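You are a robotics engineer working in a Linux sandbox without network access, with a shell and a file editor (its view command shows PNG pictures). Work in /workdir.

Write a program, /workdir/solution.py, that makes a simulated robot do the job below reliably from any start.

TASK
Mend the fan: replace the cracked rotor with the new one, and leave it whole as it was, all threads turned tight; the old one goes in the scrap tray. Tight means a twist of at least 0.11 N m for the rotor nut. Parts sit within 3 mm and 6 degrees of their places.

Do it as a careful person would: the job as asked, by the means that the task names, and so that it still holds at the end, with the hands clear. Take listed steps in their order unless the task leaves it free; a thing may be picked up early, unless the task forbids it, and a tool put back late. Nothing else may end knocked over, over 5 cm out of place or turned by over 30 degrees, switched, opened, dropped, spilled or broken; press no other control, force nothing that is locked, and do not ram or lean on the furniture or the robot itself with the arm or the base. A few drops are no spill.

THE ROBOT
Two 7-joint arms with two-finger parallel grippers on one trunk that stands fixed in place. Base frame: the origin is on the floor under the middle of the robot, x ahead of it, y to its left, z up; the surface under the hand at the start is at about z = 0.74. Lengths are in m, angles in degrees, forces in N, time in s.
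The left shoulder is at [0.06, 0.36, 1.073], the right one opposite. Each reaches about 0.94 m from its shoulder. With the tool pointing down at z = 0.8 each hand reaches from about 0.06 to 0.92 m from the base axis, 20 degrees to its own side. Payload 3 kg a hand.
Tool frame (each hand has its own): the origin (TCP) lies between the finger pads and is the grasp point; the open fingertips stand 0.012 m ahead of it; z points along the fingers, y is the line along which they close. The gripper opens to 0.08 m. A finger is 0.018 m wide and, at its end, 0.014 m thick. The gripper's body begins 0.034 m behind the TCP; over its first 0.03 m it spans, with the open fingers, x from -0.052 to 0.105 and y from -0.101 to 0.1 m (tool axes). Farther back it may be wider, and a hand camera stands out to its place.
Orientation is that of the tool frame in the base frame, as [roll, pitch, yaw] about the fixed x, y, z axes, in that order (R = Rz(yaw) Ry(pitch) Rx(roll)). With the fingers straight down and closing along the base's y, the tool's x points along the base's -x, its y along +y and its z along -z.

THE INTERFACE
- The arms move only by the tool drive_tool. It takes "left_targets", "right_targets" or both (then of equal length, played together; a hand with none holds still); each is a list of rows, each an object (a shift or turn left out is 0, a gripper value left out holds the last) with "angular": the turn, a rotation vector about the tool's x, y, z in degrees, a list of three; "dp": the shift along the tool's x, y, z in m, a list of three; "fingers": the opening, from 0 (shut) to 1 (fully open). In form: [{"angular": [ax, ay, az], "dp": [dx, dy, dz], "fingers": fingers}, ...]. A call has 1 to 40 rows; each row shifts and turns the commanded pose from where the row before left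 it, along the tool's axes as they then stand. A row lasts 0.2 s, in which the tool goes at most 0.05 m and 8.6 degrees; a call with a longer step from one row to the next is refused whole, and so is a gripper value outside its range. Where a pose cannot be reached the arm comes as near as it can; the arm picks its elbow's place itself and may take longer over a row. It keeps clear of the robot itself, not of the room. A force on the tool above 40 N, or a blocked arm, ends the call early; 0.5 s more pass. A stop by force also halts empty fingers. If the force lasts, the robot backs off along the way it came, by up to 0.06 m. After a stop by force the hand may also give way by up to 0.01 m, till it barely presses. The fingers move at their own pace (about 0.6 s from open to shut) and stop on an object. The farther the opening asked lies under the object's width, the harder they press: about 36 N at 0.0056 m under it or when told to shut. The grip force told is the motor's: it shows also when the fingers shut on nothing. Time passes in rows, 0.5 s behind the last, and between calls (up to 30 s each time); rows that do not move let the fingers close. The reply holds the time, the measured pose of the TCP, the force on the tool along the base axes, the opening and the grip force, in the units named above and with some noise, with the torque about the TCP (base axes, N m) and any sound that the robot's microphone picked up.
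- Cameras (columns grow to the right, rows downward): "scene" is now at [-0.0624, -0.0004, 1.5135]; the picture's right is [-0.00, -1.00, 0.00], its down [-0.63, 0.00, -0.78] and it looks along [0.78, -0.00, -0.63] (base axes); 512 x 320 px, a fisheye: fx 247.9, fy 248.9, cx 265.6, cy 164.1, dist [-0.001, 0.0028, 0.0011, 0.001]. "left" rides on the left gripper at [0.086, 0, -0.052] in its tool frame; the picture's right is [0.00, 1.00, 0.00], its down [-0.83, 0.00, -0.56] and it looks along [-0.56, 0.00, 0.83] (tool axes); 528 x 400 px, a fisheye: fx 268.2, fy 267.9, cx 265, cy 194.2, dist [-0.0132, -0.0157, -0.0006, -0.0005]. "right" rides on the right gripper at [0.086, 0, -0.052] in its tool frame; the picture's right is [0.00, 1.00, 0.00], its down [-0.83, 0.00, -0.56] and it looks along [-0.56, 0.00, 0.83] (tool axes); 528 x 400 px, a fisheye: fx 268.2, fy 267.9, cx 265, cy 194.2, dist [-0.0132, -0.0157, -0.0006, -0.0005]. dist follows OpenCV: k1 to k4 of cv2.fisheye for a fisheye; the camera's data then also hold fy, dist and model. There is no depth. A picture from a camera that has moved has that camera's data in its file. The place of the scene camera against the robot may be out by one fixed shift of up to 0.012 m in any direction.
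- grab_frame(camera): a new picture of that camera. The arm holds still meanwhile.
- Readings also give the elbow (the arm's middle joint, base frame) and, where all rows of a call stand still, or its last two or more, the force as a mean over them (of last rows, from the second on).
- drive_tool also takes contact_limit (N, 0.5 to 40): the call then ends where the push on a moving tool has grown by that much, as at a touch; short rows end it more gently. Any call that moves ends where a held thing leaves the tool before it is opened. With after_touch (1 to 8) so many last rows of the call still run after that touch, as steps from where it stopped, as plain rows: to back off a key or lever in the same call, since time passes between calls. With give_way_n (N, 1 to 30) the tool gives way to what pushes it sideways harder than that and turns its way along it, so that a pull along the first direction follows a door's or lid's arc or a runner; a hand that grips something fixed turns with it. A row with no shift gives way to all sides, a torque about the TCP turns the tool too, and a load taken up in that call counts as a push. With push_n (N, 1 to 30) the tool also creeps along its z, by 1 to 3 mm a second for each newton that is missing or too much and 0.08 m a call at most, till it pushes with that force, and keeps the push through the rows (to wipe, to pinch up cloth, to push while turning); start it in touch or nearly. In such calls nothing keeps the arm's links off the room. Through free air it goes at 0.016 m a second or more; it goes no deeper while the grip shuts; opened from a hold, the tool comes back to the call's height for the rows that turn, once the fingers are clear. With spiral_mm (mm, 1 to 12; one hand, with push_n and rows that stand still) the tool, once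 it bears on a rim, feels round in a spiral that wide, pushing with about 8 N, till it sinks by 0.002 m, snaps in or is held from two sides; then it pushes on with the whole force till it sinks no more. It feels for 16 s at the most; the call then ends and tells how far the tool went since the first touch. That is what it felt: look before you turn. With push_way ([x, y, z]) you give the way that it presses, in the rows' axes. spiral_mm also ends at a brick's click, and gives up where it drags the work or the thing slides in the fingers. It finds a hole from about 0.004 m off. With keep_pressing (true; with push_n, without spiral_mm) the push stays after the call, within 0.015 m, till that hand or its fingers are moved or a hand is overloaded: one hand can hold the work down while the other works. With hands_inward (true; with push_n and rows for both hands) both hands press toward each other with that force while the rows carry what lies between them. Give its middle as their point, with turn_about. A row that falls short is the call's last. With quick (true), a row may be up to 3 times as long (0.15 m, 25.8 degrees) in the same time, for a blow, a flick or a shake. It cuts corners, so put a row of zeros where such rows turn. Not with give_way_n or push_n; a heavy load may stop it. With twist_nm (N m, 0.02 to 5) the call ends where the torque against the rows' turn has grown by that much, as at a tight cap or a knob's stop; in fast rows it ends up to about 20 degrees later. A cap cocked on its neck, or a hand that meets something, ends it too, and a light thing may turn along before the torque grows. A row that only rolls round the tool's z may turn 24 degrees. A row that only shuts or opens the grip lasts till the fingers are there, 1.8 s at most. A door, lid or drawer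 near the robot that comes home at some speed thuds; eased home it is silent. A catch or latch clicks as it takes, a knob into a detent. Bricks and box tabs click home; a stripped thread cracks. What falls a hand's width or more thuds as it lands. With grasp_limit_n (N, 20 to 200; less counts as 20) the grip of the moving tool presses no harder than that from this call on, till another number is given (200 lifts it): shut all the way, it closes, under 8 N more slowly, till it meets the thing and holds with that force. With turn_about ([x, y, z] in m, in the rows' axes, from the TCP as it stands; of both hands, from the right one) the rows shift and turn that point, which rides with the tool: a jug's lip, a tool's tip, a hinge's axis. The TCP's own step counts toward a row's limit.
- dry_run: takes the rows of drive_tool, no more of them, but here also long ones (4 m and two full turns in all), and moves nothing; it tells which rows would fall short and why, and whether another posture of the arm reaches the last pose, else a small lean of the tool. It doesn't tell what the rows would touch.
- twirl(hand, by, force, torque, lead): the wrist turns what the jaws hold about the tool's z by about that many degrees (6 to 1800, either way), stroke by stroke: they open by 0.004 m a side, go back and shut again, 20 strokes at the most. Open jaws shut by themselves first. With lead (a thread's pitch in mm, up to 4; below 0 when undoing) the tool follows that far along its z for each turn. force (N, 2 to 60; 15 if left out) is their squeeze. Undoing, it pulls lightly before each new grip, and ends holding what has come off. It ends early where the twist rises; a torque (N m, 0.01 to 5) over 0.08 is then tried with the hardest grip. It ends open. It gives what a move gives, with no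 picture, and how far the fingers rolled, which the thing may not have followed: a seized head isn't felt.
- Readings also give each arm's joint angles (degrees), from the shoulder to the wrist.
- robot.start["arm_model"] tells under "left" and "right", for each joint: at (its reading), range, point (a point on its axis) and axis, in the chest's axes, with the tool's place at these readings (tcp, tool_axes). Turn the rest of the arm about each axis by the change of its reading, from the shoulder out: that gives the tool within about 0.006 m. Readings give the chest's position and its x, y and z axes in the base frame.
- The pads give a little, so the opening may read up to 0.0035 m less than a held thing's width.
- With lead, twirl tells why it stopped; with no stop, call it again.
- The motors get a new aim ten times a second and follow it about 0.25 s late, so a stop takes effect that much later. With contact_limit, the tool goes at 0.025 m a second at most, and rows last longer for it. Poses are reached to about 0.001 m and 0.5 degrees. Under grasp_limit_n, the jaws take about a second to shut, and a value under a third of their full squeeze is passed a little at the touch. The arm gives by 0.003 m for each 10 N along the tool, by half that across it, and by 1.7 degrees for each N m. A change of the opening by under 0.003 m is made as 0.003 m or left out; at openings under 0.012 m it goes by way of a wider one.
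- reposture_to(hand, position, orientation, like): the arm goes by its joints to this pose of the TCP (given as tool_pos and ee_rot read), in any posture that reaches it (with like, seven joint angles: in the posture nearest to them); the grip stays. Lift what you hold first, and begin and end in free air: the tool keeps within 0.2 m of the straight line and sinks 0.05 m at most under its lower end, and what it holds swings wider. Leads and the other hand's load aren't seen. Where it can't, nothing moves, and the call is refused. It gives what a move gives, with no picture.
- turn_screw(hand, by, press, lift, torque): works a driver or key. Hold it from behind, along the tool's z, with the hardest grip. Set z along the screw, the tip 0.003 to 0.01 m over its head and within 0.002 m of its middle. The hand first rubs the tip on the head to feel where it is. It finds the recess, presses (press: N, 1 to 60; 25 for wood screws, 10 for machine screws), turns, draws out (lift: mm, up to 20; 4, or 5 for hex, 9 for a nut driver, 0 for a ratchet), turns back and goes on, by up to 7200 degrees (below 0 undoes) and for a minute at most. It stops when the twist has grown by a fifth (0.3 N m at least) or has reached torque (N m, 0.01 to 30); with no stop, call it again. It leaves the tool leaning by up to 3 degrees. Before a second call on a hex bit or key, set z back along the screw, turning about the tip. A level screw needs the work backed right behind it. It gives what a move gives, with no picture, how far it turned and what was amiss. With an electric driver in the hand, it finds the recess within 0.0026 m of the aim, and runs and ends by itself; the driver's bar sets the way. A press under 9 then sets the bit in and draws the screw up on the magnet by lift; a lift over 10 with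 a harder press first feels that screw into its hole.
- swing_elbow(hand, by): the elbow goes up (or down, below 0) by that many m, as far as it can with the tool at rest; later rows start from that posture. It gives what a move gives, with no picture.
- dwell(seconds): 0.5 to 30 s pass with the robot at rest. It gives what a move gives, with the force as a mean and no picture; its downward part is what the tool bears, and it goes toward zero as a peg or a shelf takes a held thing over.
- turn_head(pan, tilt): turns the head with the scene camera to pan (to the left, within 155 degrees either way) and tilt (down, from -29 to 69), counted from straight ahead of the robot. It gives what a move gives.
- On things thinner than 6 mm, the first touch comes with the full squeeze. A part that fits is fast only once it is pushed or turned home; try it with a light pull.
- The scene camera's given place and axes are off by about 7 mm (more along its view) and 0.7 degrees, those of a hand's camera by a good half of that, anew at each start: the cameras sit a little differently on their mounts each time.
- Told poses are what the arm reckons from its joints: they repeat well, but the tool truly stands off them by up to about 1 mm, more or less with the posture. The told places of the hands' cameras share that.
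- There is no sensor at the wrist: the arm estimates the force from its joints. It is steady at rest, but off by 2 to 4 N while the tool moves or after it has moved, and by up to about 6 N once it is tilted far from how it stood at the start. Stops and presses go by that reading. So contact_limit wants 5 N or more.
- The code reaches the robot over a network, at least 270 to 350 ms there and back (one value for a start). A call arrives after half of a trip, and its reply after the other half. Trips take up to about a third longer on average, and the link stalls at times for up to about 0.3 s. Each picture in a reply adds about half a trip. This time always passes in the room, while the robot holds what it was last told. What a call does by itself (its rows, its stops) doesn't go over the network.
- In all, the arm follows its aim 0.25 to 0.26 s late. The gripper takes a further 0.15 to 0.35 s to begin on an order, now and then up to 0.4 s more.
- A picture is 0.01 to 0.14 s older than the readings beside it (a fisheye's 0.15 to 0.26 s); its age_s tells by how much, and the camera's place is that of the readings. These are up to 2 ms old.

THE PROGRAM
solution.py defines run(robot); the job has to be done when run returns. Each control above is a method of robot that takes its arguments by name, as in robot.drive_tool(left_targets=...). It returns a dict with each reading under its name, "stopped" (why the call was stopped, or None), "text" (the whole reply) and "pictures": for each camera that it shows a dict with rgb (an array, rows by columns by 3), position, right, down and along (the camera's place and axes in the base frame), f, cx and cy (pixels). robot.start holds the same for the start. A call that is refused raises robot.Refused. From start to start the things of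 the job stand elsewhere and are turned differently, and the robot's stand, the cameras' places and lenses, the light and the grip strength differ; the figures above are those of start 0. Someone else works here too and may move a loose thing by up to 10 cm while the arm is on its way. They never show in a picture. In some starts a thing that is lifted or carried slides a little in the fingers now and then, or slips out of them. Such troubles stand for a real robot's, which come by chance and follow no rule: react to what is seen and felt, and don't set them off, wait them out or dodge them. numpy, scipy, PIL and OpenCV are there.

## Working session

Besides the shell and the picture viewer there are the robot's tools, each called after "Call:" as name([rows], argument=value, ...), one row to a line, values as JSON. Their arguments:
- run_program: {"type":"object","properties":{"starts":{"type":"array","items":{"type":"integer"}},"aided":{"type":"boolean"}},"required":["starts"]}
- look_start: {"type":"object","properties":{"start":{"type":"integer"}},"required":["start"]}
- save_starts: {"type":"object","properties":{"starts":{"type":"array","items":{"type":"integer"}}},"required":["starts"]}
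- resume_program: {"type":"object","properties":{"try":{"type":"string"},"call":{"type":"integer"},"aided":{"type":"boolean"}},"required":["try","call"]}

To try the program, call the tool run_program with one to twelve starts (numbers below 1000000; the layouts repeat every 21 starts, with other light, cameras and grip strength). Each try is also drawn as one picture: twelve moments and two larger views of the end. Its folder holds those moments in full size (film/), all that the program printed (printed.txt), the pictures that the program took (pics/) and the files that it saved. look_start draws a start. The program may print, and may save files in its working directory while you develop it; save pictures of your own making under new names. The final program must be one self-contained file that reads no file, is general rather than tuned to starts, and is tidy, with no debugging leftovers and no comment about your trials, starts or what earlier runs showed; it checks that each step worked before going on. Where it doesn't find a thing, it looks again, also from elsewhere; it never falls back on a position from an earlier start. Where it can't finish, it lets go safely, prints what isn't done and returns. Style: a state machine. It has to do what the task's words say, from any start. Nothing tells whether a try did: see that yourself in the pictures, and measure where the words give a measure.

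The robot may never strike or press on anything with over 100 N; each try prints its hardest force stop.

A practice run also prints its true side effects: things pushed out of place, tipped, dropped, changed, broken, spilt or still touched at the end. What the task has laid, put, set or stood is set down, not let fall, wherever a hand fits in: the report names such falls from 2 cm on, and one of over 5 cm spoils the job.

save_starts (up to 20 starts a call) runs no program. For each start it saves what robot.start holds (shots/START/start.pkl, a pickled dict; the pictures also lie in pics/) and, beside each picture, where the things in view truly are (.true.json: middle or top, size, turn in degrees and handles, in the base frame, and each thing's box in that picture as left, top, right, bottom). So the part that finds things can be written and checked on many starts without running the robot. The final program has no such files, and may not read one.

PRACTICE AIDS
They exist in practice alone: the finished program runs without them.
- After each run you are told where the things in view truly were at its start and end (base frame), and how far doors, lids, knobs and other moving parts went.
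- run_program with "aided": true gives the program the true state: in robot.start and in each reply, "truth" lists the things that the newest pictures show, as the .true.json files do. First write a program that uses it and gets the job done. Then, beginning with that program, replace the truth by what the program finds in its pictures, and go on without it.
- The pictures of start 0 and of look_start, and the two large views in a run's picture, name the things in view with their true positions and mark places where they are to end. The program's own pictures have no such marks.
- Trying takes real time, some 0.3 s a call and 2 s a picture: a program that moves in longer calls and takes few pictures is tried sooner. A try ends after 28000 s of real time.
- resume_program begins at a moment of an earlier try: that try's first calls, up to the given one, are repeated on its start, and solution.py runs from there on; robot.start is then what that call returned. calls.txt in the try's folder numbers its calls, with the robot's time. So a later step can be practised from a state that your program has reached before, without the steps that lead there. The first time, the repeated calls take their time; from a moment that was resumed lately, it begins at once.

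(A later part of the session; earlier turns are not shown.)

Call:
run_program(starts=[0,1,2,3,5,6,7,8,9,10,11,12], aided=true)

```text
start 0: the program ran to its end; ended at 770 s after 263 calls; force stops 0; side effects: none; picture: runs/022_start0/film.png
truly, at the start (base frame, m): new rotor middle [0.751, -0.03, 0.754], turned 89.0 degrees; front fan guard middle [0.699, 0.15, 0.901], turned -90.0 degrees; rotor nut middle [0.71, 0.15, 0.891], turned -90.0 degrees; guard clip middle [0.611, 0.15, 0.89], turned -90.0 degrees; guard clip middle [0.76, 0.064, 0.89], turned -90.0 degrees; guard clip middle [0.76, 0.236, 0.89], turned -90.0 degrees; cracked rotor middle [0.71, 0.143, 0.866], turned -90.0 degrees; scrap tray top [0.805, -0.25, 0.744], turned -90.0 degrees; scrap tray middle [0.805, -0.25, 0.752], turned -90.0 degrees; little desk fan middle [0.699, 0.15, 0.816], turned -90.0 degrees
truly, at the end (base frame, m): new rotor middle [0.605, -0.065, 0.754], turned 45.0 degrees; front fan guard middle [0.637, 0.45, 0.764], turned 121.0 degrees; rotor nut middle [0.711, 0.151, 0.891], turned -89.0 degrees; guard clip middle [0.777, 0.512, 0.749], turned -19.0 degrees; guard clip middle [0.753, 0.67, 0.748], turned -101.0 degrees; guard clip middle [0.71, 0.46, 0.749], turned 128.0 degrees; cracked rotor middle [0.711, 0.144, 0.866], turned -89.0 degrees; scrap tray top [0.805, -0.25, 0.744], turned -90.0 degrees; little desk fan middle [0.701, 0.151, 0.816], turned -89.0 degrees
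[121] While trying to lift the guard off: the guard slipped out of the fingers.
[142] While trying to lift the guard off: the fingers missed the guard.
[162] While trying to lift the guard off: the fingers missed the guard.
[182] While trying to lift the guard off: the fingers missed the guard.
[202] While trying to lift the guard off: the fingers missed the guard.
[222] While trying to lift the guard off: the fingers missed the guard.
[242] While trying to lift the guard off: the fingers missed the guard.
[262] While trying to lift the guard off: the fingers missed the guard.
[263] Not done: lift the guard off; take the nut off; take the cracked rotor off; put the new rotor on; turn the nut on tight; put the guard back; press the clips home; lay the cracked rotor in the scrap tray.

start 1: the program ran to its end; ended at 2576 s after 826 calls; force stops 3, the hardest at 58 N; side effects: none; picture: runs/022_start1/film.png
truly, at the start (base frame, m): new rotor middle [0.775, -0.111, 0.754], turned 13.0 degrees; front fan guard middle [0.749, 0.1, 0.901], turned -90.0 degrees; rotor nut middle [0.76, 0.1, 0.891], turned -90.0 degrees; guard clip middle [0.661, 0.1, 0.89], turned -90.0 degrees; guard clip middle [0.81, 0.014, 0.89], turned -90.0 degrees; guard clip middle [0.81, 0.186, 0.89], turned -90.0 degrees; cracked rotor middle [0.76, 0.093, 0.866], turned -90.0 degrees; scrap tray top [0.855, -0.3, 0.744], turned -90.0 degrees; little desk fan middle [0.749, 0.1, 0.816], turned -90.0 degrees
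truly, at the end (base frame, m): new rotor middle [0.649, -0.091, 0.754], turned 0.0 degrees; front fan guard middle [0.718, 0.559, 0.763], turned -16.0 degrees; rotor nut middle [0.746, 0.156, 0.856], turned 30.0 degrees; guard clip middle [0.72, 0.409, 0.749], turned 107.0 degrees; guard clip middle [0.72, 0.349, 0.749], turned 136.0 degrees; guard clip middle [0.661, 0.35, 0.749], turned 102.0 degrees; cracked rotor middle [0.76, 0.093, 0.866], turned -79.0 degrees; scrap tray top [0.855, -0.3, 0.744], turned -90.0 degrees
[150] DROP ('nut', 'out', 0.04, 0.9)
[154] While trying to take the nut off: the nut slipped out of the fingers.
[263] While trying to take the nut off: the nut is lost.
[329] While trying to take the nut off: the fingers cannot get at the nut.
[400] While trying to take the nut off: the left arm stopped: stopped in row 23 (left hand): the force on the tool passed its limit at 58 N (the readings are from after the stop); the commanded pose is now the measured one.
[448] While trying to take the nut off: the left arm stopped: stopped in row 16 (left hand): the force on the tool passed its limit at 40 N (the readings are from after the stop); the commanded pose is now the measured one.
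[584] While trying to take the nut off: the nut is lost.
[692] While trying to take the nut off: the left arm stopped: stopped in row 18 (left hand): the force on the tool passed its limit at 54 N (the readings are from after the stop); the commanded pose is now the measured one.
[825] While trying to take the nut off: the nut is lost.
[826] Not done: take the nut off; take the cracked rotor off; put the new rotor on; turn the nut on tight; put the guard back; press the clips home; lay the cracked rotor in the scrap tray.

start 2: the program ran to its end; ended at 1131 s after 387 calls; force stops 0; side effects: none; picture: runs/022_start2/film.png
truly, at the start (base frame, m): new rotor middle [0.755, -0.098, 0.754], turned 177.0 degrees; front fan guard middle [0.699, 0.1, 0.901], turned -90.0 degrees; rotor nut middle [0.71, 0.1, 0.891], turned -90.0 degrees; guard clip middle [0.611, 0.1, 0.89], turned -90.0 degrees; guard clip middle [0.76, 0.014, 0.89], turned -90.0 degrees; guard clip middle [0.76, 0.186, 0.89], turned -90.0 degrees; cracked rotor middle [0.71, 0.093, 0.866], turned -90.0 degrees; scrap tray top [0.805, -0.3, 0.744], turned -90.0 degrees; little desk fan middle [0.699, 0.1, 0.816], turned -90.0 degrees
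truly, at the end (base frame, m): new rotor middle [0.704, 0.107, 0.866], turned 146.0 degrees; front fan guard middle [0.698, 0.103, 0.901], turned -94.0 degrees; rotor nut middle [0.709, 0.103, 0.891], turned -103.0 degrees; guard clip middle [0.611, 0.111, 0.89], turned 109.0 degrees; guard clip middle [0.751, 0.013, 0.89], turned -58.0 degrees; guard clip middle [0.766, 0.184, 0.89], turned 41.0 degrees; cracked rotor middle [0.805, -0.308, 0.758], turned -104.0 degrees; scrap tray top [0.805, -0.3, 0.744], turned -90.0 degrees; scrap tray middle [0.805, -0.3, 0.752], turned -90.0 degrees
[143] DROP ('nut', 'out', 0.08, 0.9)
[147] While trying to take the nut off: the nut slipped out of the fingers.
[387] The fan is mended and the cracked rotor is in the tray.

start 3: the program ran to its end; ended at 1603 s after 593 calls; force stops 0; side effects: none; picture: runs/022_start3/film.png
truly, at the start (base frame, m): new rotor middle [0.755, -0.103, 0.754], turned 121.0 degrees; front fan guard middle [0.699, 0.1, 0.901], turned -90.0 degrees; rotor nut middle [0.71, 0.1, 0.891], turned -90.0 degrees; guard clip middle [0.611, 0.1, 0.89], turned -90.0 degrees; guard clip middle [0.76, 0.014, 0.89], turned -90.0 degrees; guard clip middle [0.76, 0.186, 0.89], turned -90.0 degrees; cracked rotor middle [0.71, 0.093, 0.866], turned -90.0 degrees; scrap tray top [0.805, -0.3, 0.744], turned -90.0 degrees; little desk fan middle [0.699, 0.1, 0.816], turned -90.0 degrees
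truly, at the end (base frame, m): new rotor middle [0.701, 0.101, 0.866], turned 148.0 degrees; front fan guard middle [0.697, 0.098, 0.901], turned -92.0 degrees; rotor nut middle [0.708, 0.098, 0.891], turned -107.0 degrees; guard clip middle [0.668, 0.109, 0.77], turned -82.0 degrees; guard clip middle [0.755, 0.011, 0.89], turned -104.0 degrees; guard clip middle [0.76, 0.182, 0.89], turned -46.0 degrees; cracked rotor middle [0.802, -0.306, 0.758], turned -104.0 degrees; scrap tray top [0.805, -0.3, 0.744], turned -90.0 degrees; scrap tray middle [0.805, -0.3, 0.752], turned -90.0 degrees
[141] DROP ('nut', 'out', 0.16, 0.9)
[145] While trying to take the nut off: the nut slipped out of the fingers.
[432] While trying to press the clips home: the fingers missed the clip.
[496] While trying to press the clips home: the fingers cannot get at the clip.
[512] While trying to press the clips home: the fingers cannot get at the clip.
[528] While trying to press the clips home: the fingers cannot get at the clip.
[544] While trying to press the clips home: the fingers cannot get at the clip.
[560] While trying to press the clips home: the fingers cannot get at the clip.
[576] While trying to press the clips home: the fingers cannot get at the clip.
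[592] While trying to press the clips home: the fingers cannot get at the clip.
[593] Not done: press the clips home; lay the cracked rotor in the scrap tray.

start 5: the program ran to its end; ended at 2064 s after 681 calls; force stops 6, the hardest at 69 N; side effects: none; picture: runs/022_start5/film.png
truly, at the start (base frame, m): new rotor middle [0.697, 0.005, 0.754], turned -99.0 degrees; front fan guard middle [0.699, 0.2, 0.901], turned -90.0 degrees; rotor nut middle [0.71, 0.2, 0.891], turned -90.0 degrees; guard clip middle [0.611, 0.2, 0.89], turned -90.0 degrees; guard clip middle [0.76, 0.114, 0.89], turned -90.0 degrees; guard clip middle [0.76, 0.286, 0.89], turned -90.0 degrees; cracked rotor middle [0.71, 0.193, 0.866], turned -90.0 degrees; scrap tray top [0.805, -0.2, 0.744], turned -90.0 degrees; little desk fan middle [0.699, 0.2, 0.816], turned -90.0 degrees; scrap tray middle [0.805, -0.2, 0.752], turned -90.0 degrees
truly, at the end (base frame, m): new rotor middle [0.703, 0.203, 0.866], turned 157.0 degrees; front fan guard middle [0.657, 0.662, 0.763], turned -15.0 degrees; rotor nut middle [0.705, 0.258, 0.856], turned 31.0 degrees; guard clip middle [0.662, 0.508, 0.749], turned -120.0 degrees; guard clip middle [0.661, 0.449, 0.749], turned -27.0 degrees; guard clip middle [0.722, 0.45, 0.749], turned -11.0 degrees; cracked rotor middle [0.798, -0.202, 0.758], turned -165.0 degrees; scrap tray top [0.805, -0.2, 0.744], turned -90.0 degrees; little desk fan middle [0.699, 0.2, 0.816], turned -89.0 degrees
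[191] DROP ('nut', 'in', 0.05, 0.9)
[195] While trying to turn the nut on tight: the nut slipped out of the fingers.
[284] While trying to turn the nut on tight: the right arm stopped: stopped in row 13 (right hand): the force on the tool passed its limit at 48 N (the readings are from after the stop); the commanded pose is now the measured one.
[382] While trying to turn the nut on tight: the right arm stopped: stopped in row 12 (right hand): the force on the tool passed its limit at 42 N (the readings are from after the stop); the commanded pose is now the measured one.
[408] While trying to turn the nut on tight: the left arm stopped: stopped in row 22 (left hand): the force on the tool passed its limit at 69 N (the readings are from after the stop); the commanded pose is now the measured one.
[426] While trying to turn the nut on tight: the fingers cannot get at the nut.
[516] While trying to turn the nut on tight: the left arm stopped: stopped in row 40 (left hand): the force on the tool passed its limit at 40 N (the readings are from after the stop); the commanded pose is now the measured one.
[613] While trying to turn the nut on tight: the right arm stopped: stopped in row 13 (right hand): the force on the tool passed its limit at 47 N (the readings are from after the stop); the commanded pose is now the measured one.
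[680] While trying to turn the nut on tight: the left arm stopped: stopped in row 40 (left hand): the force on the tool passed its limit at 40 N (the readings are from after the stop); the commanded pose is now the measured one.
[681] Not done: turn the nut on tight; put the guard back; press the clips home; lay the cracked rotor in the scrap tray.

start 6: the program ran to its end; ended at 1151 s after 396 calls; force stops 0; side effects: none; picture: runs/022_start6/film.png
truly, at the start (base frame, m): new rotor middle [0.695, -0.092, 0.754], turned 88.0 degrees; front fan guard middle [0.749, 0.1, 0.901], turned -90.0 degrees; rotor nut middle [0.76, 0.1, 0.891], turned -90.0 degrees; guard clip middle [0.661, 0.1, 0.89], turned -90.0 degrees; guard clip middle [0.81, 0.014, 0.89], turned -90.0 degrees; guard clip middle [0.81, 0.186, 0.89], turned -90.0 degrees; cracked rotor middle [0.76, 0.093, 0.866], turned -90.0 degrees; scrap tray top [0.855, -0.3, 0.744], turned -90.0 degrees; little desk fan middle [0.749, 0.1, 0.816], turned -90.0 degrees; scrap tray middle [0.855, -0.3, 0.752], turned -90.0 degrees
truly, at the end (base frame, m): new rotor middle [0.765, 0.103, 0.866], turned 31.0 degrees; front fan guard middle [0.748, 0.099, 0.901], turned -89.0 degrees; rotor nut middle [0.759, 0.099, 0.891], turned -32.0 degrees; guard clip middle [0.66, 0.098, 0.89], turned 69.0 degrees; guard clip middle [0.809, 0.014, 0.89], turned -86.0 degrees; guard clip middle [0.807, 0.186, 0.89], turned 87.0 degrees; cracked rotor middle [0.853, -0.307, 0.758], turned -120.0 degrees; scrap tray top [0.855, -0.3, 0.744], turned -90.0 degrees
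[150] DROP ('cr', 'out', 0.0, 0.96)
[154] While trying to take the cracked rotor off: the cracked rotor slipped out of the fingers.
[396] The fan is mended and the cracked rotor is in the tray.

start 7: the program ran to its end; ended at 1525 s after 505 calls; force stops 1, the hardest at 40 N; side effects: none; picture: runs/022_start7/film.png
truly, at the start (base frame, m): new rotor middle [0.817, -0.01, 0.754], turned -73.0 degrees; front fan guard middle [0.699, 0.2, 0.901], turned -90.0 degrees; rotor nut middle [0.71, 0.2, 0.891], turned -90.0 degrees; guard clip middle [0.611, 0.2, 0.89], turned -90.0 degrees; guard clip middle [0.76, 0.114, 0.89], turned -90.0 degrees; guard clip middle [0.76, 0.286, 0.89], turned -90.0 degrees; cracked rotor middle [0.71, 0.193, 0.866], turned -90.0 degrees; scrap tray top [0.805, -0.2, 0.744], turned -90.0 degrees; little desk fan middle [0.699, 0.2, 0.816], turned -90.0 degrees
truly, at the end (base frame, m): new rotor middle [0.71, 0.194, 0.866], turned -89.0 degrees; front fan guard middle [0.698, 0.2, 0.901], turned -90.0 degrees; rotor nut middle [0.71, 0.201, 0.891], turned -175.0 degrees; guard clip middle [0.611, 0.201, 0.89], turned -137.0 degrees; guard clip middle [0.759, 0.115, 0.89], turned -84.0 degrees; guard clip middle [0.759, 0.286, 0.89], turned 10.0 degrees; cracked rotor middle [0.802, -0.206, 0.758], turned -105.0 degrees; scrap tray top [0.805, -0.2, 0.744], turned -90.0 degrees; little desk fan middle [0.699, 0.201, 0.816], turned -90.0 degrees
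[163] DROP ('cr', 'out', 0.04, 0.9)
[167] While trying to take the cracked rotor off: the cracked rotor slipped out of the fingers.
[307] While trying to take the cracked rotor off: the right arm stopped: stopped in row 12 (right hand): the force on the tool passed its limit at 40 N (the readings are from after the stop); the commanded pose is now the measured one.
[505] The fan is mended and the cracked rotor is in the tray.

start 8: the program ran to its end; ended at 1483 s after 516 calls; force stops 0; side effects: none; picture: runs/022_start8/film.png
truly, at the start (base frame, m): new rotor middle [0.843, -0.075, 0.754], turned -93.0 degrees; front fan guard middle [0.699, 0.15, 0.901], turned -90.0 degrees; rotor nut middle [0.71, 0.15, 0.891], turned -90.0 degrees; guard clip middle [0.611, 0.15, 0.89], turned -90.0 degrees; guard clip middle [0.76, 0.064, 0.89], turned -90.0 degrees; guard clip middle [0.76, 0.236, 0.89], turned -90.0 degrees; cracked rotor middle [0.71, 0.143, 0.866], turned -90.0 degrees; scrap tray top [0.805, -0.25, 0.744], turned -90.0 degrees; little desk fan middle [0.699, 0.15, 0.816], turned -90.0 degrees
truly, at the end (base frame, m): new rotor middle [0.715, 0.153, 0.866], turned 29.0 degrees; front fan guard middle [0.697, 0.15, 0.901], turned -90.0 degrees; rotor nut middle [0.708, 0.15, 0.891], turned 165.0 degrees; guard clip middle [0.609, 0.15, 0.89], turned -98.0 degrees; guard clip middle [0.757, 0.064, 0.89], turned -72.0 degrees; guard clip middle [0.758, 0.236, 0.89], turned 44.0 degrees; cracked rotor middle [0.808, -0.258, 0.758], turned -104.0 degrees; scrap tray top [0.805, -0.25, 0.744], turned -90.0 degrees; little desk fan middle [0.697, 0.15, 0.816], turned -90.0 degrees
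[36] While trying to bring the new rotor within reach: the new rotor slipped out of the fingers.
[213] DROP ('new', 'in', 0.08, 0.9)
[217] While trying to put the new rotor on: the new rotor slipped out of the fingers.
[279] While trying to put the new rotor on: the new rotor slipped out of the fingers.
[338] While trying to put the new rotor on: the new rotor slipped out of the fingers.
[516] The fan is mended and the cracked rotor is in the tray.

start 9: the program ran to its end; ended at 746 s after 260 calls; force stops 0; side effects: none; picture: runs/022_start9/film.png
truly, at the start (base frame, m): new rotor middle [0.811, -0.11, 0.754], turned 77.0 degrees; front fan guard middle [0.699, 0.1, 0.901], turned -90.0 degrees; rotor nut middle [0.71, 0.1, 0.891], turned -90.0 degrees; guard clip middle [0.611, 0.1, 0.89], turned -90.0 degrees; guard clip middle [0.76, 0.014, 0.89], turned -90.0 degrees; guard clip middle [0.76, 0.186, 0.89], turned -90.0 degrees; cracked rotor middle [0.71, 0.093, 0.866], turned -90.0 degrees; scrap tray top [0.805, -0.3, 0.744], turned -90.0 degrees; little desk fan middle [0.699, 0.1, 0.816], turned -90.0 degrees
truly, at the end (base frame, m): new rotor middle [0.581, -0.103, 0.754], turned 90.0 degrees; front fan guard middle [0.661, 0.403, 0.764], turned 90.0 degrees; rotor nut middle [0.71, 0.1, 0.891], turned -89.0 degrees; guard clip middle [0.641, 0.535, 0.749], turned -171.0 degrees; guard clip middle [0.68, 0.347, 0.749], turned -55.0 degrees; guard clip middle [0.72, 0.351, 0.749], turned 89.0 degrees; cracked rotor middle [0.71, 0.093, 0.866], turned -89.0 degrees; scrap tray top [0.805, -0.3, 0.744], turned -90.0 degrees; scrap tray middle [0.805, -0.3, 0.752], turned -90.0 degrees
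[114] DROP ('guard', 'out', 0.04, 0.9)
[118] While trying to lift the guard off: the guard slipped out of the fingers.
[139] While trying to lift the guard off: the fingers missed the guard.
[159] While trying to lift the guard off: the fingers missed the guard.
[179] While trying to lift the guard off: the fingers missed the guard.
[199] While trying to lift the guard off: the fingers missed the guard.
[219] While trying to lift the guard off: the fingers missed the guard.
[239] While trying to lift the guard off: the fingers missed the guard.
[259] While trying to lift the guard off: the fingers missed the guard.
[260] Not done: lift the guard off; take the nut off; take the cracked rotor off; put the new rotor on; turn the nut on tight; put the guard back; press the clips home; lay the cracked rotor in the scrap tray.

start 10: the program ran to its end; ended at 1481 s after 445 calls; force stops 0; side effects: none; picture: runs/022_start10/film.png
truly, at the start (base frame, m): new rotor middle [0.831, -0.064, 0.754], turned 172.0 degrees; front fan guard middle [0.699, 0.15, 0.901], turned -90.0 degrees; rotor nut middle [0.71, 0.15, 0.891], turned -90.0 degrees; guard clip middle [0.611, 0.15, 0.89], turned -90.0 degrees; guard clip middle [0.76, 0.064, 0.89], turned -90.0 degrees; guard clip middle [0.76, 0.236, 0.89], turned -90.0 degrees; cracked rotor middle [0.71, 0.143, 0.866], turned -90.0 degrees; scrap tray top [0.805, -0.25, 0.744], turned -90.0 degrees; little desk fan middle [0.699, 0.15, 0.816], turned -90.0 degrees
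truly, at the end (base frame, m): new rotor middle [0.704, 0.154, 0.866], turned 151.0 degrees; front fan guard middle [0.64, 0.369, 0.764], turned 133.0 degrees; rotor nut middle [0.71, 0.151, 0.891], turned 45.0 degrees; guard clip middle [0.588, 0.426, 0.749], turned 0.0 degrees; guard clip middle [0.661, 0.42, 0.749], turned -36.0 degrees; guard clip middle [0.689, 0.391, 0.749], turned -15.0 degrees; cracked rotor middle [0.803, -0.258, 0.758], turned -104.0 degrees; scrap tray top [0.805, -0.25, 0.744], turned -90.0 degrees; little desk fan middle [0.7, 0.151, 0.816], turned -89.0 degrees
[60] While trying to pull the clips off: the clip slipped out of the fingers.
[94] While trying to pull the clips off: the clip slipped out of the fingers.
[300] DROP ('guard', 'in', 0.1, 0.9)
[304] While trying to put the guard back: the guard slipped out of the fingers.
[324] While trying to put the guard back: the fingers missed the guard.
[344] While trying to put the guard back: the fingers missed the guard.
[364] While trying to put the guard back: the fingers missed the guard.
[384] While trying to put the guard back: the fingers missed the guard.
[404] While trying to put the guard back: the fingers missed the guard.
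[424] While trying to put the guard back: the fingers missed the guard.
[444] While trying to put the guard back: the fingers missed the guard.
[445] Not done: put the guard back; press the clips home; lay the cracked rotor in the scrap tray.

start 11: the program ran to its end; ended at 1500 s after 521 calls; force stops 0; side effects: none; picture: runs/022_start11/film.png
truly, at the start (base frame, m): new rotor middle [0.804, -0.042, 0.754], turned 179.0 degrees; front fan guard middle [0.749, 0.15, 0.901], turned -90.0 degrees; rotor nut middle [0.76, 0.15, 0.891], turned -90.0 degrees; guard clip middle [0.661, 0.15, 0.89], turned -90.0 degrees; guard clip middle [0.81, 0.064, 0.89], turned -90.0 degrees; guard clip middle [0.81, 0.236, 0.89], turned -90.0 degrees; cracked rotor middle [0.76, 0.143, 0.866], turned -90.0 degrees; scrap tray top [0.855, -0.25, 0.744], turned -90.0 degrees; little desk fan middle [0.749, 0.15, 0.816], turned -90.0 degrees
truly, at the end (base frame, m): new rotor middle [0.751, 0.151, 0.866], turned 152.0 degrees; front fan guard middle [0.746, 0.147, 0.901], turned -89.0 degrees; rotor nut middle [0.758, 0.148, 0.891], turned 166.0 degrees; guard clip middle [0.659, 0.145, 0.89], turned -160.0 degrees; guard clip middle [0.81, 0.063, 0.89], turned 145.0 degrees; guard clip middle [0.804, 0.235, 0.89], turned -149.0 degrees; cracked rotor middle [0.846, -0.253, 0.758], turned -166.0 degrees; scrap tray top [0.855, -0.25, 0.744], turned -90.0 degrees
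[37] While trying to bring the new rotor within reach: the new rotor slipped out of the fingers.
[66] While trying to bring the new rotor within reach: the new rotor slipped out of the fingers.
[325] DROP ('clip', 'in', 0.06, 0.9)
[329] While trying to press the clips home: the clip slipped out of the fingers.
[353] While trying to press the clips home: the clip slipped out of the fingers.
[521] The fan is mended and the cracked rotor is in the tray.

start 12: the program ran to its end; ended at 1281 s after 474 calls; force stops 0; side effects: none; picture: runs/022_start12/film.png
truly, at the start (base frame, m): new rotor middle [0.765, -0.092, 0.754], turned -2.0 degrees; front fan guard middle [0.699, 0.1, 0.901], turned -90.0 degrees; rotor nut middle [0.71, 0.1, 0.891], turned -90.0 degrees; guard clip middle [0.611, 0.1, 0.89], turned -90.0 degrees; guard clip middle [0.76, 0.014, 0.89], turned -90.0 degrees; guard clip middle [0.76, 0.186, 0.89], turned -90.0 degrees; cracked rotor middle [0.71, 0.093, 0.866], turned -90.0 degrees; scrap tray top [0.805, -0.3, 0.744], turned -90.0 degrees; little desk fan middle [0.699, 0.1, 0.816], turned -90.0 degrees
truly, at the end (base frame, m): new rotor middle [0.709, 0.091, 0.866], turned -91.0 degrees; front fan guard middle [0.699, 0.098, 0.901], turned -91.0 degrees; rotor nut middle [0.709, 0.098, 0.891], turned 174.0 degrees; guard clip middle [0.61, 0.1, 0.89], turned -172.0 degrees; guard clip middle [0.758, 0.012, 0.89], turned -107.0 degrees; guard clip middle [0.76, 0.183, 0.89], turned 0.0 degrees; cracked rotor middle [0.803, -0.309, 0.758], turned -104.0 degrees; scrap tray top [0.805, -0.3, 0.744], turned -90.0 degrees; scrap tray middle [0.805, -0.3, 0.752], turned -90.0 degrees
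[57] DROP ('clip', 'out', 0.0, 0.96)
[61] While trying to pull the clips off: the clip slipped out of the fingers.
[316] While trying to press the clips home: the fingers missed the clip.
[474] The fan is mended and the cracked rotor is in the tray.
```

```bash
cd /workdir && wc -l src/*.py && cat src/a_geometry.py src/b_shapes.py
```

```text
   86 src/a_geometry.py
  114 src/b_shapes.py
  281 src/c_vision.py
  173 src/d_reach.py
  171 src/e_arm.py
  296 src/f_bench.py
  100 src/g_rescue.py
  295 src/h_job.py
 1516 total
"""Mend the fan: take off clips, guard and nut, swap the rotor, and put it all back."""
import copy
import itertools
import math
from dataclasses import dataclass
from enum import Enum

import cv2
import numpy as np
from scipy.spatial.distance import cdist
from scipy.spatial.transform import Rotation

# ---------------------------------------------------------------- geometry

UP = np.array([0.0, 0.0, 1.0])
TABLE = 0.74


def unit(v):
    return v / np.maximum(np.linalg.norm(v, axis=-1, keepdims=True), 1e-9)


def polar(radius, degrees, z=0.0):
    return np.array([radius * math.cos(math.radians(degrees)), radius * math.sin(math.radians(degrees)), z])


def bearing(v):
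    return math.degrees(math.atan2(v[1], v[0]))


def wrap(degrees, period=360.0):
    return (degrees + period / 2) % period - period / 2


def rotation(vector):
    """The matrix of a rotation vector given in degrees."""
    return cv2.Rodrigues(np.radians(np.asarray(vector, float)))[0]


def spin(degrees):
    return rotation(UP * degrees)


def apart(a, b):
    """The level distance between two points."""
    return math.hypot(a[0] - b[0], a[1] - b[1])


class Pose:
    """A position p and a rotation matrix R."""

    def __init__(self, p=(0.0, 0.0, 0.0), R=np.eye(3)):
        self.p, self.R = np.array(p, float), R

    def __matmul__(self, other):
        return Pose(self(other.p), self.R @ other.R)

    def __call__(self, points):
        return np.asarray(points) @ self.R.T + self.p

    def __add__(self, shift):
        return Pose(self.p + shift, self.R)

    def inverse(self):
        return Pose(-self.p @ self.R, self.R.T)

    def at(self, z):
        return Pose([self.p[0], self.p[1], z], self.R)

    def nudged(self, step):
        """Shifted by step[:3] and turned about its own origin by step[3:]."""
        return Pose(self.p + step[:3], rotation(step[3:]) @ self.R)

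    @property
    def yaw(self):
        return bearing([self.R[0, 0] + self.R[1, 1], self.R[1, 0] - self.R[0, 1]])

    @property
    def tilt(self):
        return math.degrees(math.acos(np.clip(self.R[2, 2], -1, 1)))


def upright(point, z, yaw=0.0):
    return Pose([point[0], point[1], z], spin(yaw))


# ---------------------------------------------------------------- the parts

def ring(radius, z, count=36):
    return np.array([polar(radius, a, z) for a in np.linspace(0, 360, count, endpoint=False)])


def lathe(*profile, count=36):
    """Points of a round body with the given (radius, height) profile."""
    return np.vstack([ring(radius, z, count) for radius, z in profile])


def square(half, z, corner=0.0):
    """Points round a square with rounded corners."""
    side = [(half, y, z) for y in np.linspace(corner - half, half - corner, 7)]
    side.append(polar((half - corner) * 2 ** 0.5 + corner, 45, z))
    return np.vstack([np.array(side) @ spin(a).T for a in (0, 90, 180, 270)])


def threefold(points):
    return [np.asarray(points) @ spin(a).T for a in (0, 120, 240)]


@dataclass(eq=False)
class Kind:
    """What is known of a kind of thing, in a frame at the middle of its underside."""
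    shape: list           # convex pieces (tint, points); a piece with no tint only hides grey ones
    marks: list           # (tint, level points, weight): where that tint is, or is not, seen from above
    bulk: list            # columns (x, y, radius, top) that a hand keeps clear of
    period: float = 0.0   # the turn after which it looks the same; 0 if round
    grip: float = 0.0     # the height of the TCP in an upright grip
    width: float = 0.0    # the opening that holds it

    @property
    def hull(self):
        return np.vstack([points for _, points in self.shape])

    @property
    def radius(self):
        return max(math.hypot(x, y) + radius for x, y, radius, _ in self.bulk)

    @property
    def small(self):
        return self.radius < 0.02

    def columns(self, pose):
        return [(*pose((x, y, 0))[:2], radius, pose.p[2] + top) for x, y, radius, top in self.bulk]


ROTOR_SEAT, GUARD_SEAT, NUT_SEAT, CLIP_SEAT, SHAFT_TOP, STUD_TOP = 0.112, 0.137, 0.140, 0.141, 0.151, 0.155
CLIP_HEIGHT, TRAY_FLOOR = 0.0177, TABLE + 0.004
THREAD_PITCH_MM, TIGHT = 1.25, 0.11
STUDS = [polar(0.0988, a) for a in (180, 60, -60)]
FINGER = [(0.0135, -0.001, 0.015), (-0.012, -0.001, 0.017), (-0.034, 0.008, 0.036)]
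BLADE = np.array([(16.5, -10, 3.6), (35.4, -27.7, 2.4), (47, -33.7, 3), (59.2, -31, 4.7), (69.3, -16.1, 7.3),
                  (71.1, 0, 9.7), (69.3, 16.1, 12), (59.2, 31, 14.5), (47, 33.7, 16), (35.4, 27.7, 16.3),
                  (17.3, 10.2, 15.1)]) / 1000


def rim(low, high):
    """The grey ring, with its three lugs, where the guard meets the fan."""
    return ([('grey', lathe((0.088, low), (0.088, high), count=120))]
            + [('grey', lathe((0.0119, low + 0.0005), (0.0119, high)) + stud) for stud in STUDS])


def lug_marks(z):
    return [('grey', np.vstack([ring(0.008, z, 6) + stud for stud in STUDS]), 0.5), ('grey', ring(0.102, z, 18), -0.5)]


def lug_bulk(top):
    return [(stud[0], stud[1], 0.012, top) for stud in STUDS]


def dome(z):
    return [('green', lathe((0.0209, z + 0.0332), (0.0209, z + 0.045), (0.019, z + 0.047))),
            (None, lathe((0.08, z + 0.006), (0.081, z + 0.024), (0.068, z + 0.032)))]


def dome_bulk(z):
    return [(0, 0, 0.088, z + 0.004), (0, 0, 0.082, z + 0.032), (0, 0, 0.05, z + 0.035), (0, 0, 0.021, z + 0.047)]


def knob_marks(z):
    return [('green', ring(0.012, z + 0.043, 8), 0.6), ('green', ring(0.04, z + 0.043, 12), -0.6)]


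def rotor(tint):
    blades = np.vstack(threefold([polar(r, a, 0.01) for r in (0.032, 0.048, 0.063) for a in (-26, -13, 0, 13, 26)]))
    gaps = threefold([polar(r, a, 0.01) for r in (0.045, 0.065) for a in (48, 60, 72)])
    around = np.vstack([ring(0.08, 0.01, 18), *gaps])
    return Kind([(tint, points) for points in [lathe((0.019, 0), (0.019, 0.028)), *threefold(BLADE)]],
                [(tint, blades, 1), (tint, around, -1)], [(0, 0, 0.072, 0.016), (0, 0, 0.019, 0.028)],
                period=120, grip=0.029, width=0.037)


OLD_ROTOR, NEW_ROTOR = rotor('ochre'), rotor('blue')
CLIP = Kind([('red', lathe((0.0079, 0), (0.0079, 0.016), (0.0063, CLIP_HEIGHT)))],
            [('red', ring(0.004, 0.009, 6), 1), ('red', ring(0.022, 0.009, 12), -1)],
            [(0, 0, 0.008, 0.018)], grip=0.02, width=0.015)
NUT = Kind([('cream', lathe((0.0152, 0), (0.0152, 0.0156), (0.012, 0.0192), (0.006, 0.022)))],
           [('cream', ring(0.009, 0.014, 8), 1), ('cream', ring(0.03, 0.014, 12), -1)],
           [(0, 0, 0.015, 0.022)], grip=0.0155, width=0.029)
GUARD = Kind(rim(0, 0.004) + dome(0), knob_marks(0) + lug_marks(0.004),
             dome_bulk(0) + lug_bulk(0.004), period=120, grip=0.0485, width=0.041)
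TRAY = Kind([('grey', np.vstack([square(0.083, 0, 0.011), square(0.083, 0.025, 0.011)]))],
            [('grey', square(0.072, 0.012), 1), ('grey', square(0.1, 0.012), -1)], [(0, 0, 0.112, 0.025)], period=90)
OPEN_FAN = Kind(rim(0.131, GUARD_SEAT),
                [('grey', ring(0.085, 0.136), 0.7), ('grey', ring(0.094, 0.136), -0.5), *lug_marks(0.136)],
                [(0, 0, 0.088, 0.09), (0, 0, 0.005, SHAFT_TOP), *lug_bulk(STUD_TOP),
                 *[(x, y, 0.004, top) for x, y, top in ring(0.085, GUARD_SEAT)]], period=120)
SHUT_FAN = Kind(rim(0.131, CLIP_SEAT) + dome(GUARD_SEAT),
                [*knob_marks(GUARD_SEAT), *lug_marks(CLIP_SEAT), ('red', np.array(STUDS) + UP * 0.15, 0.6)],
                dome_bulk(GUARD_SEAT) + lug_bulk(0.16), period=120)
```

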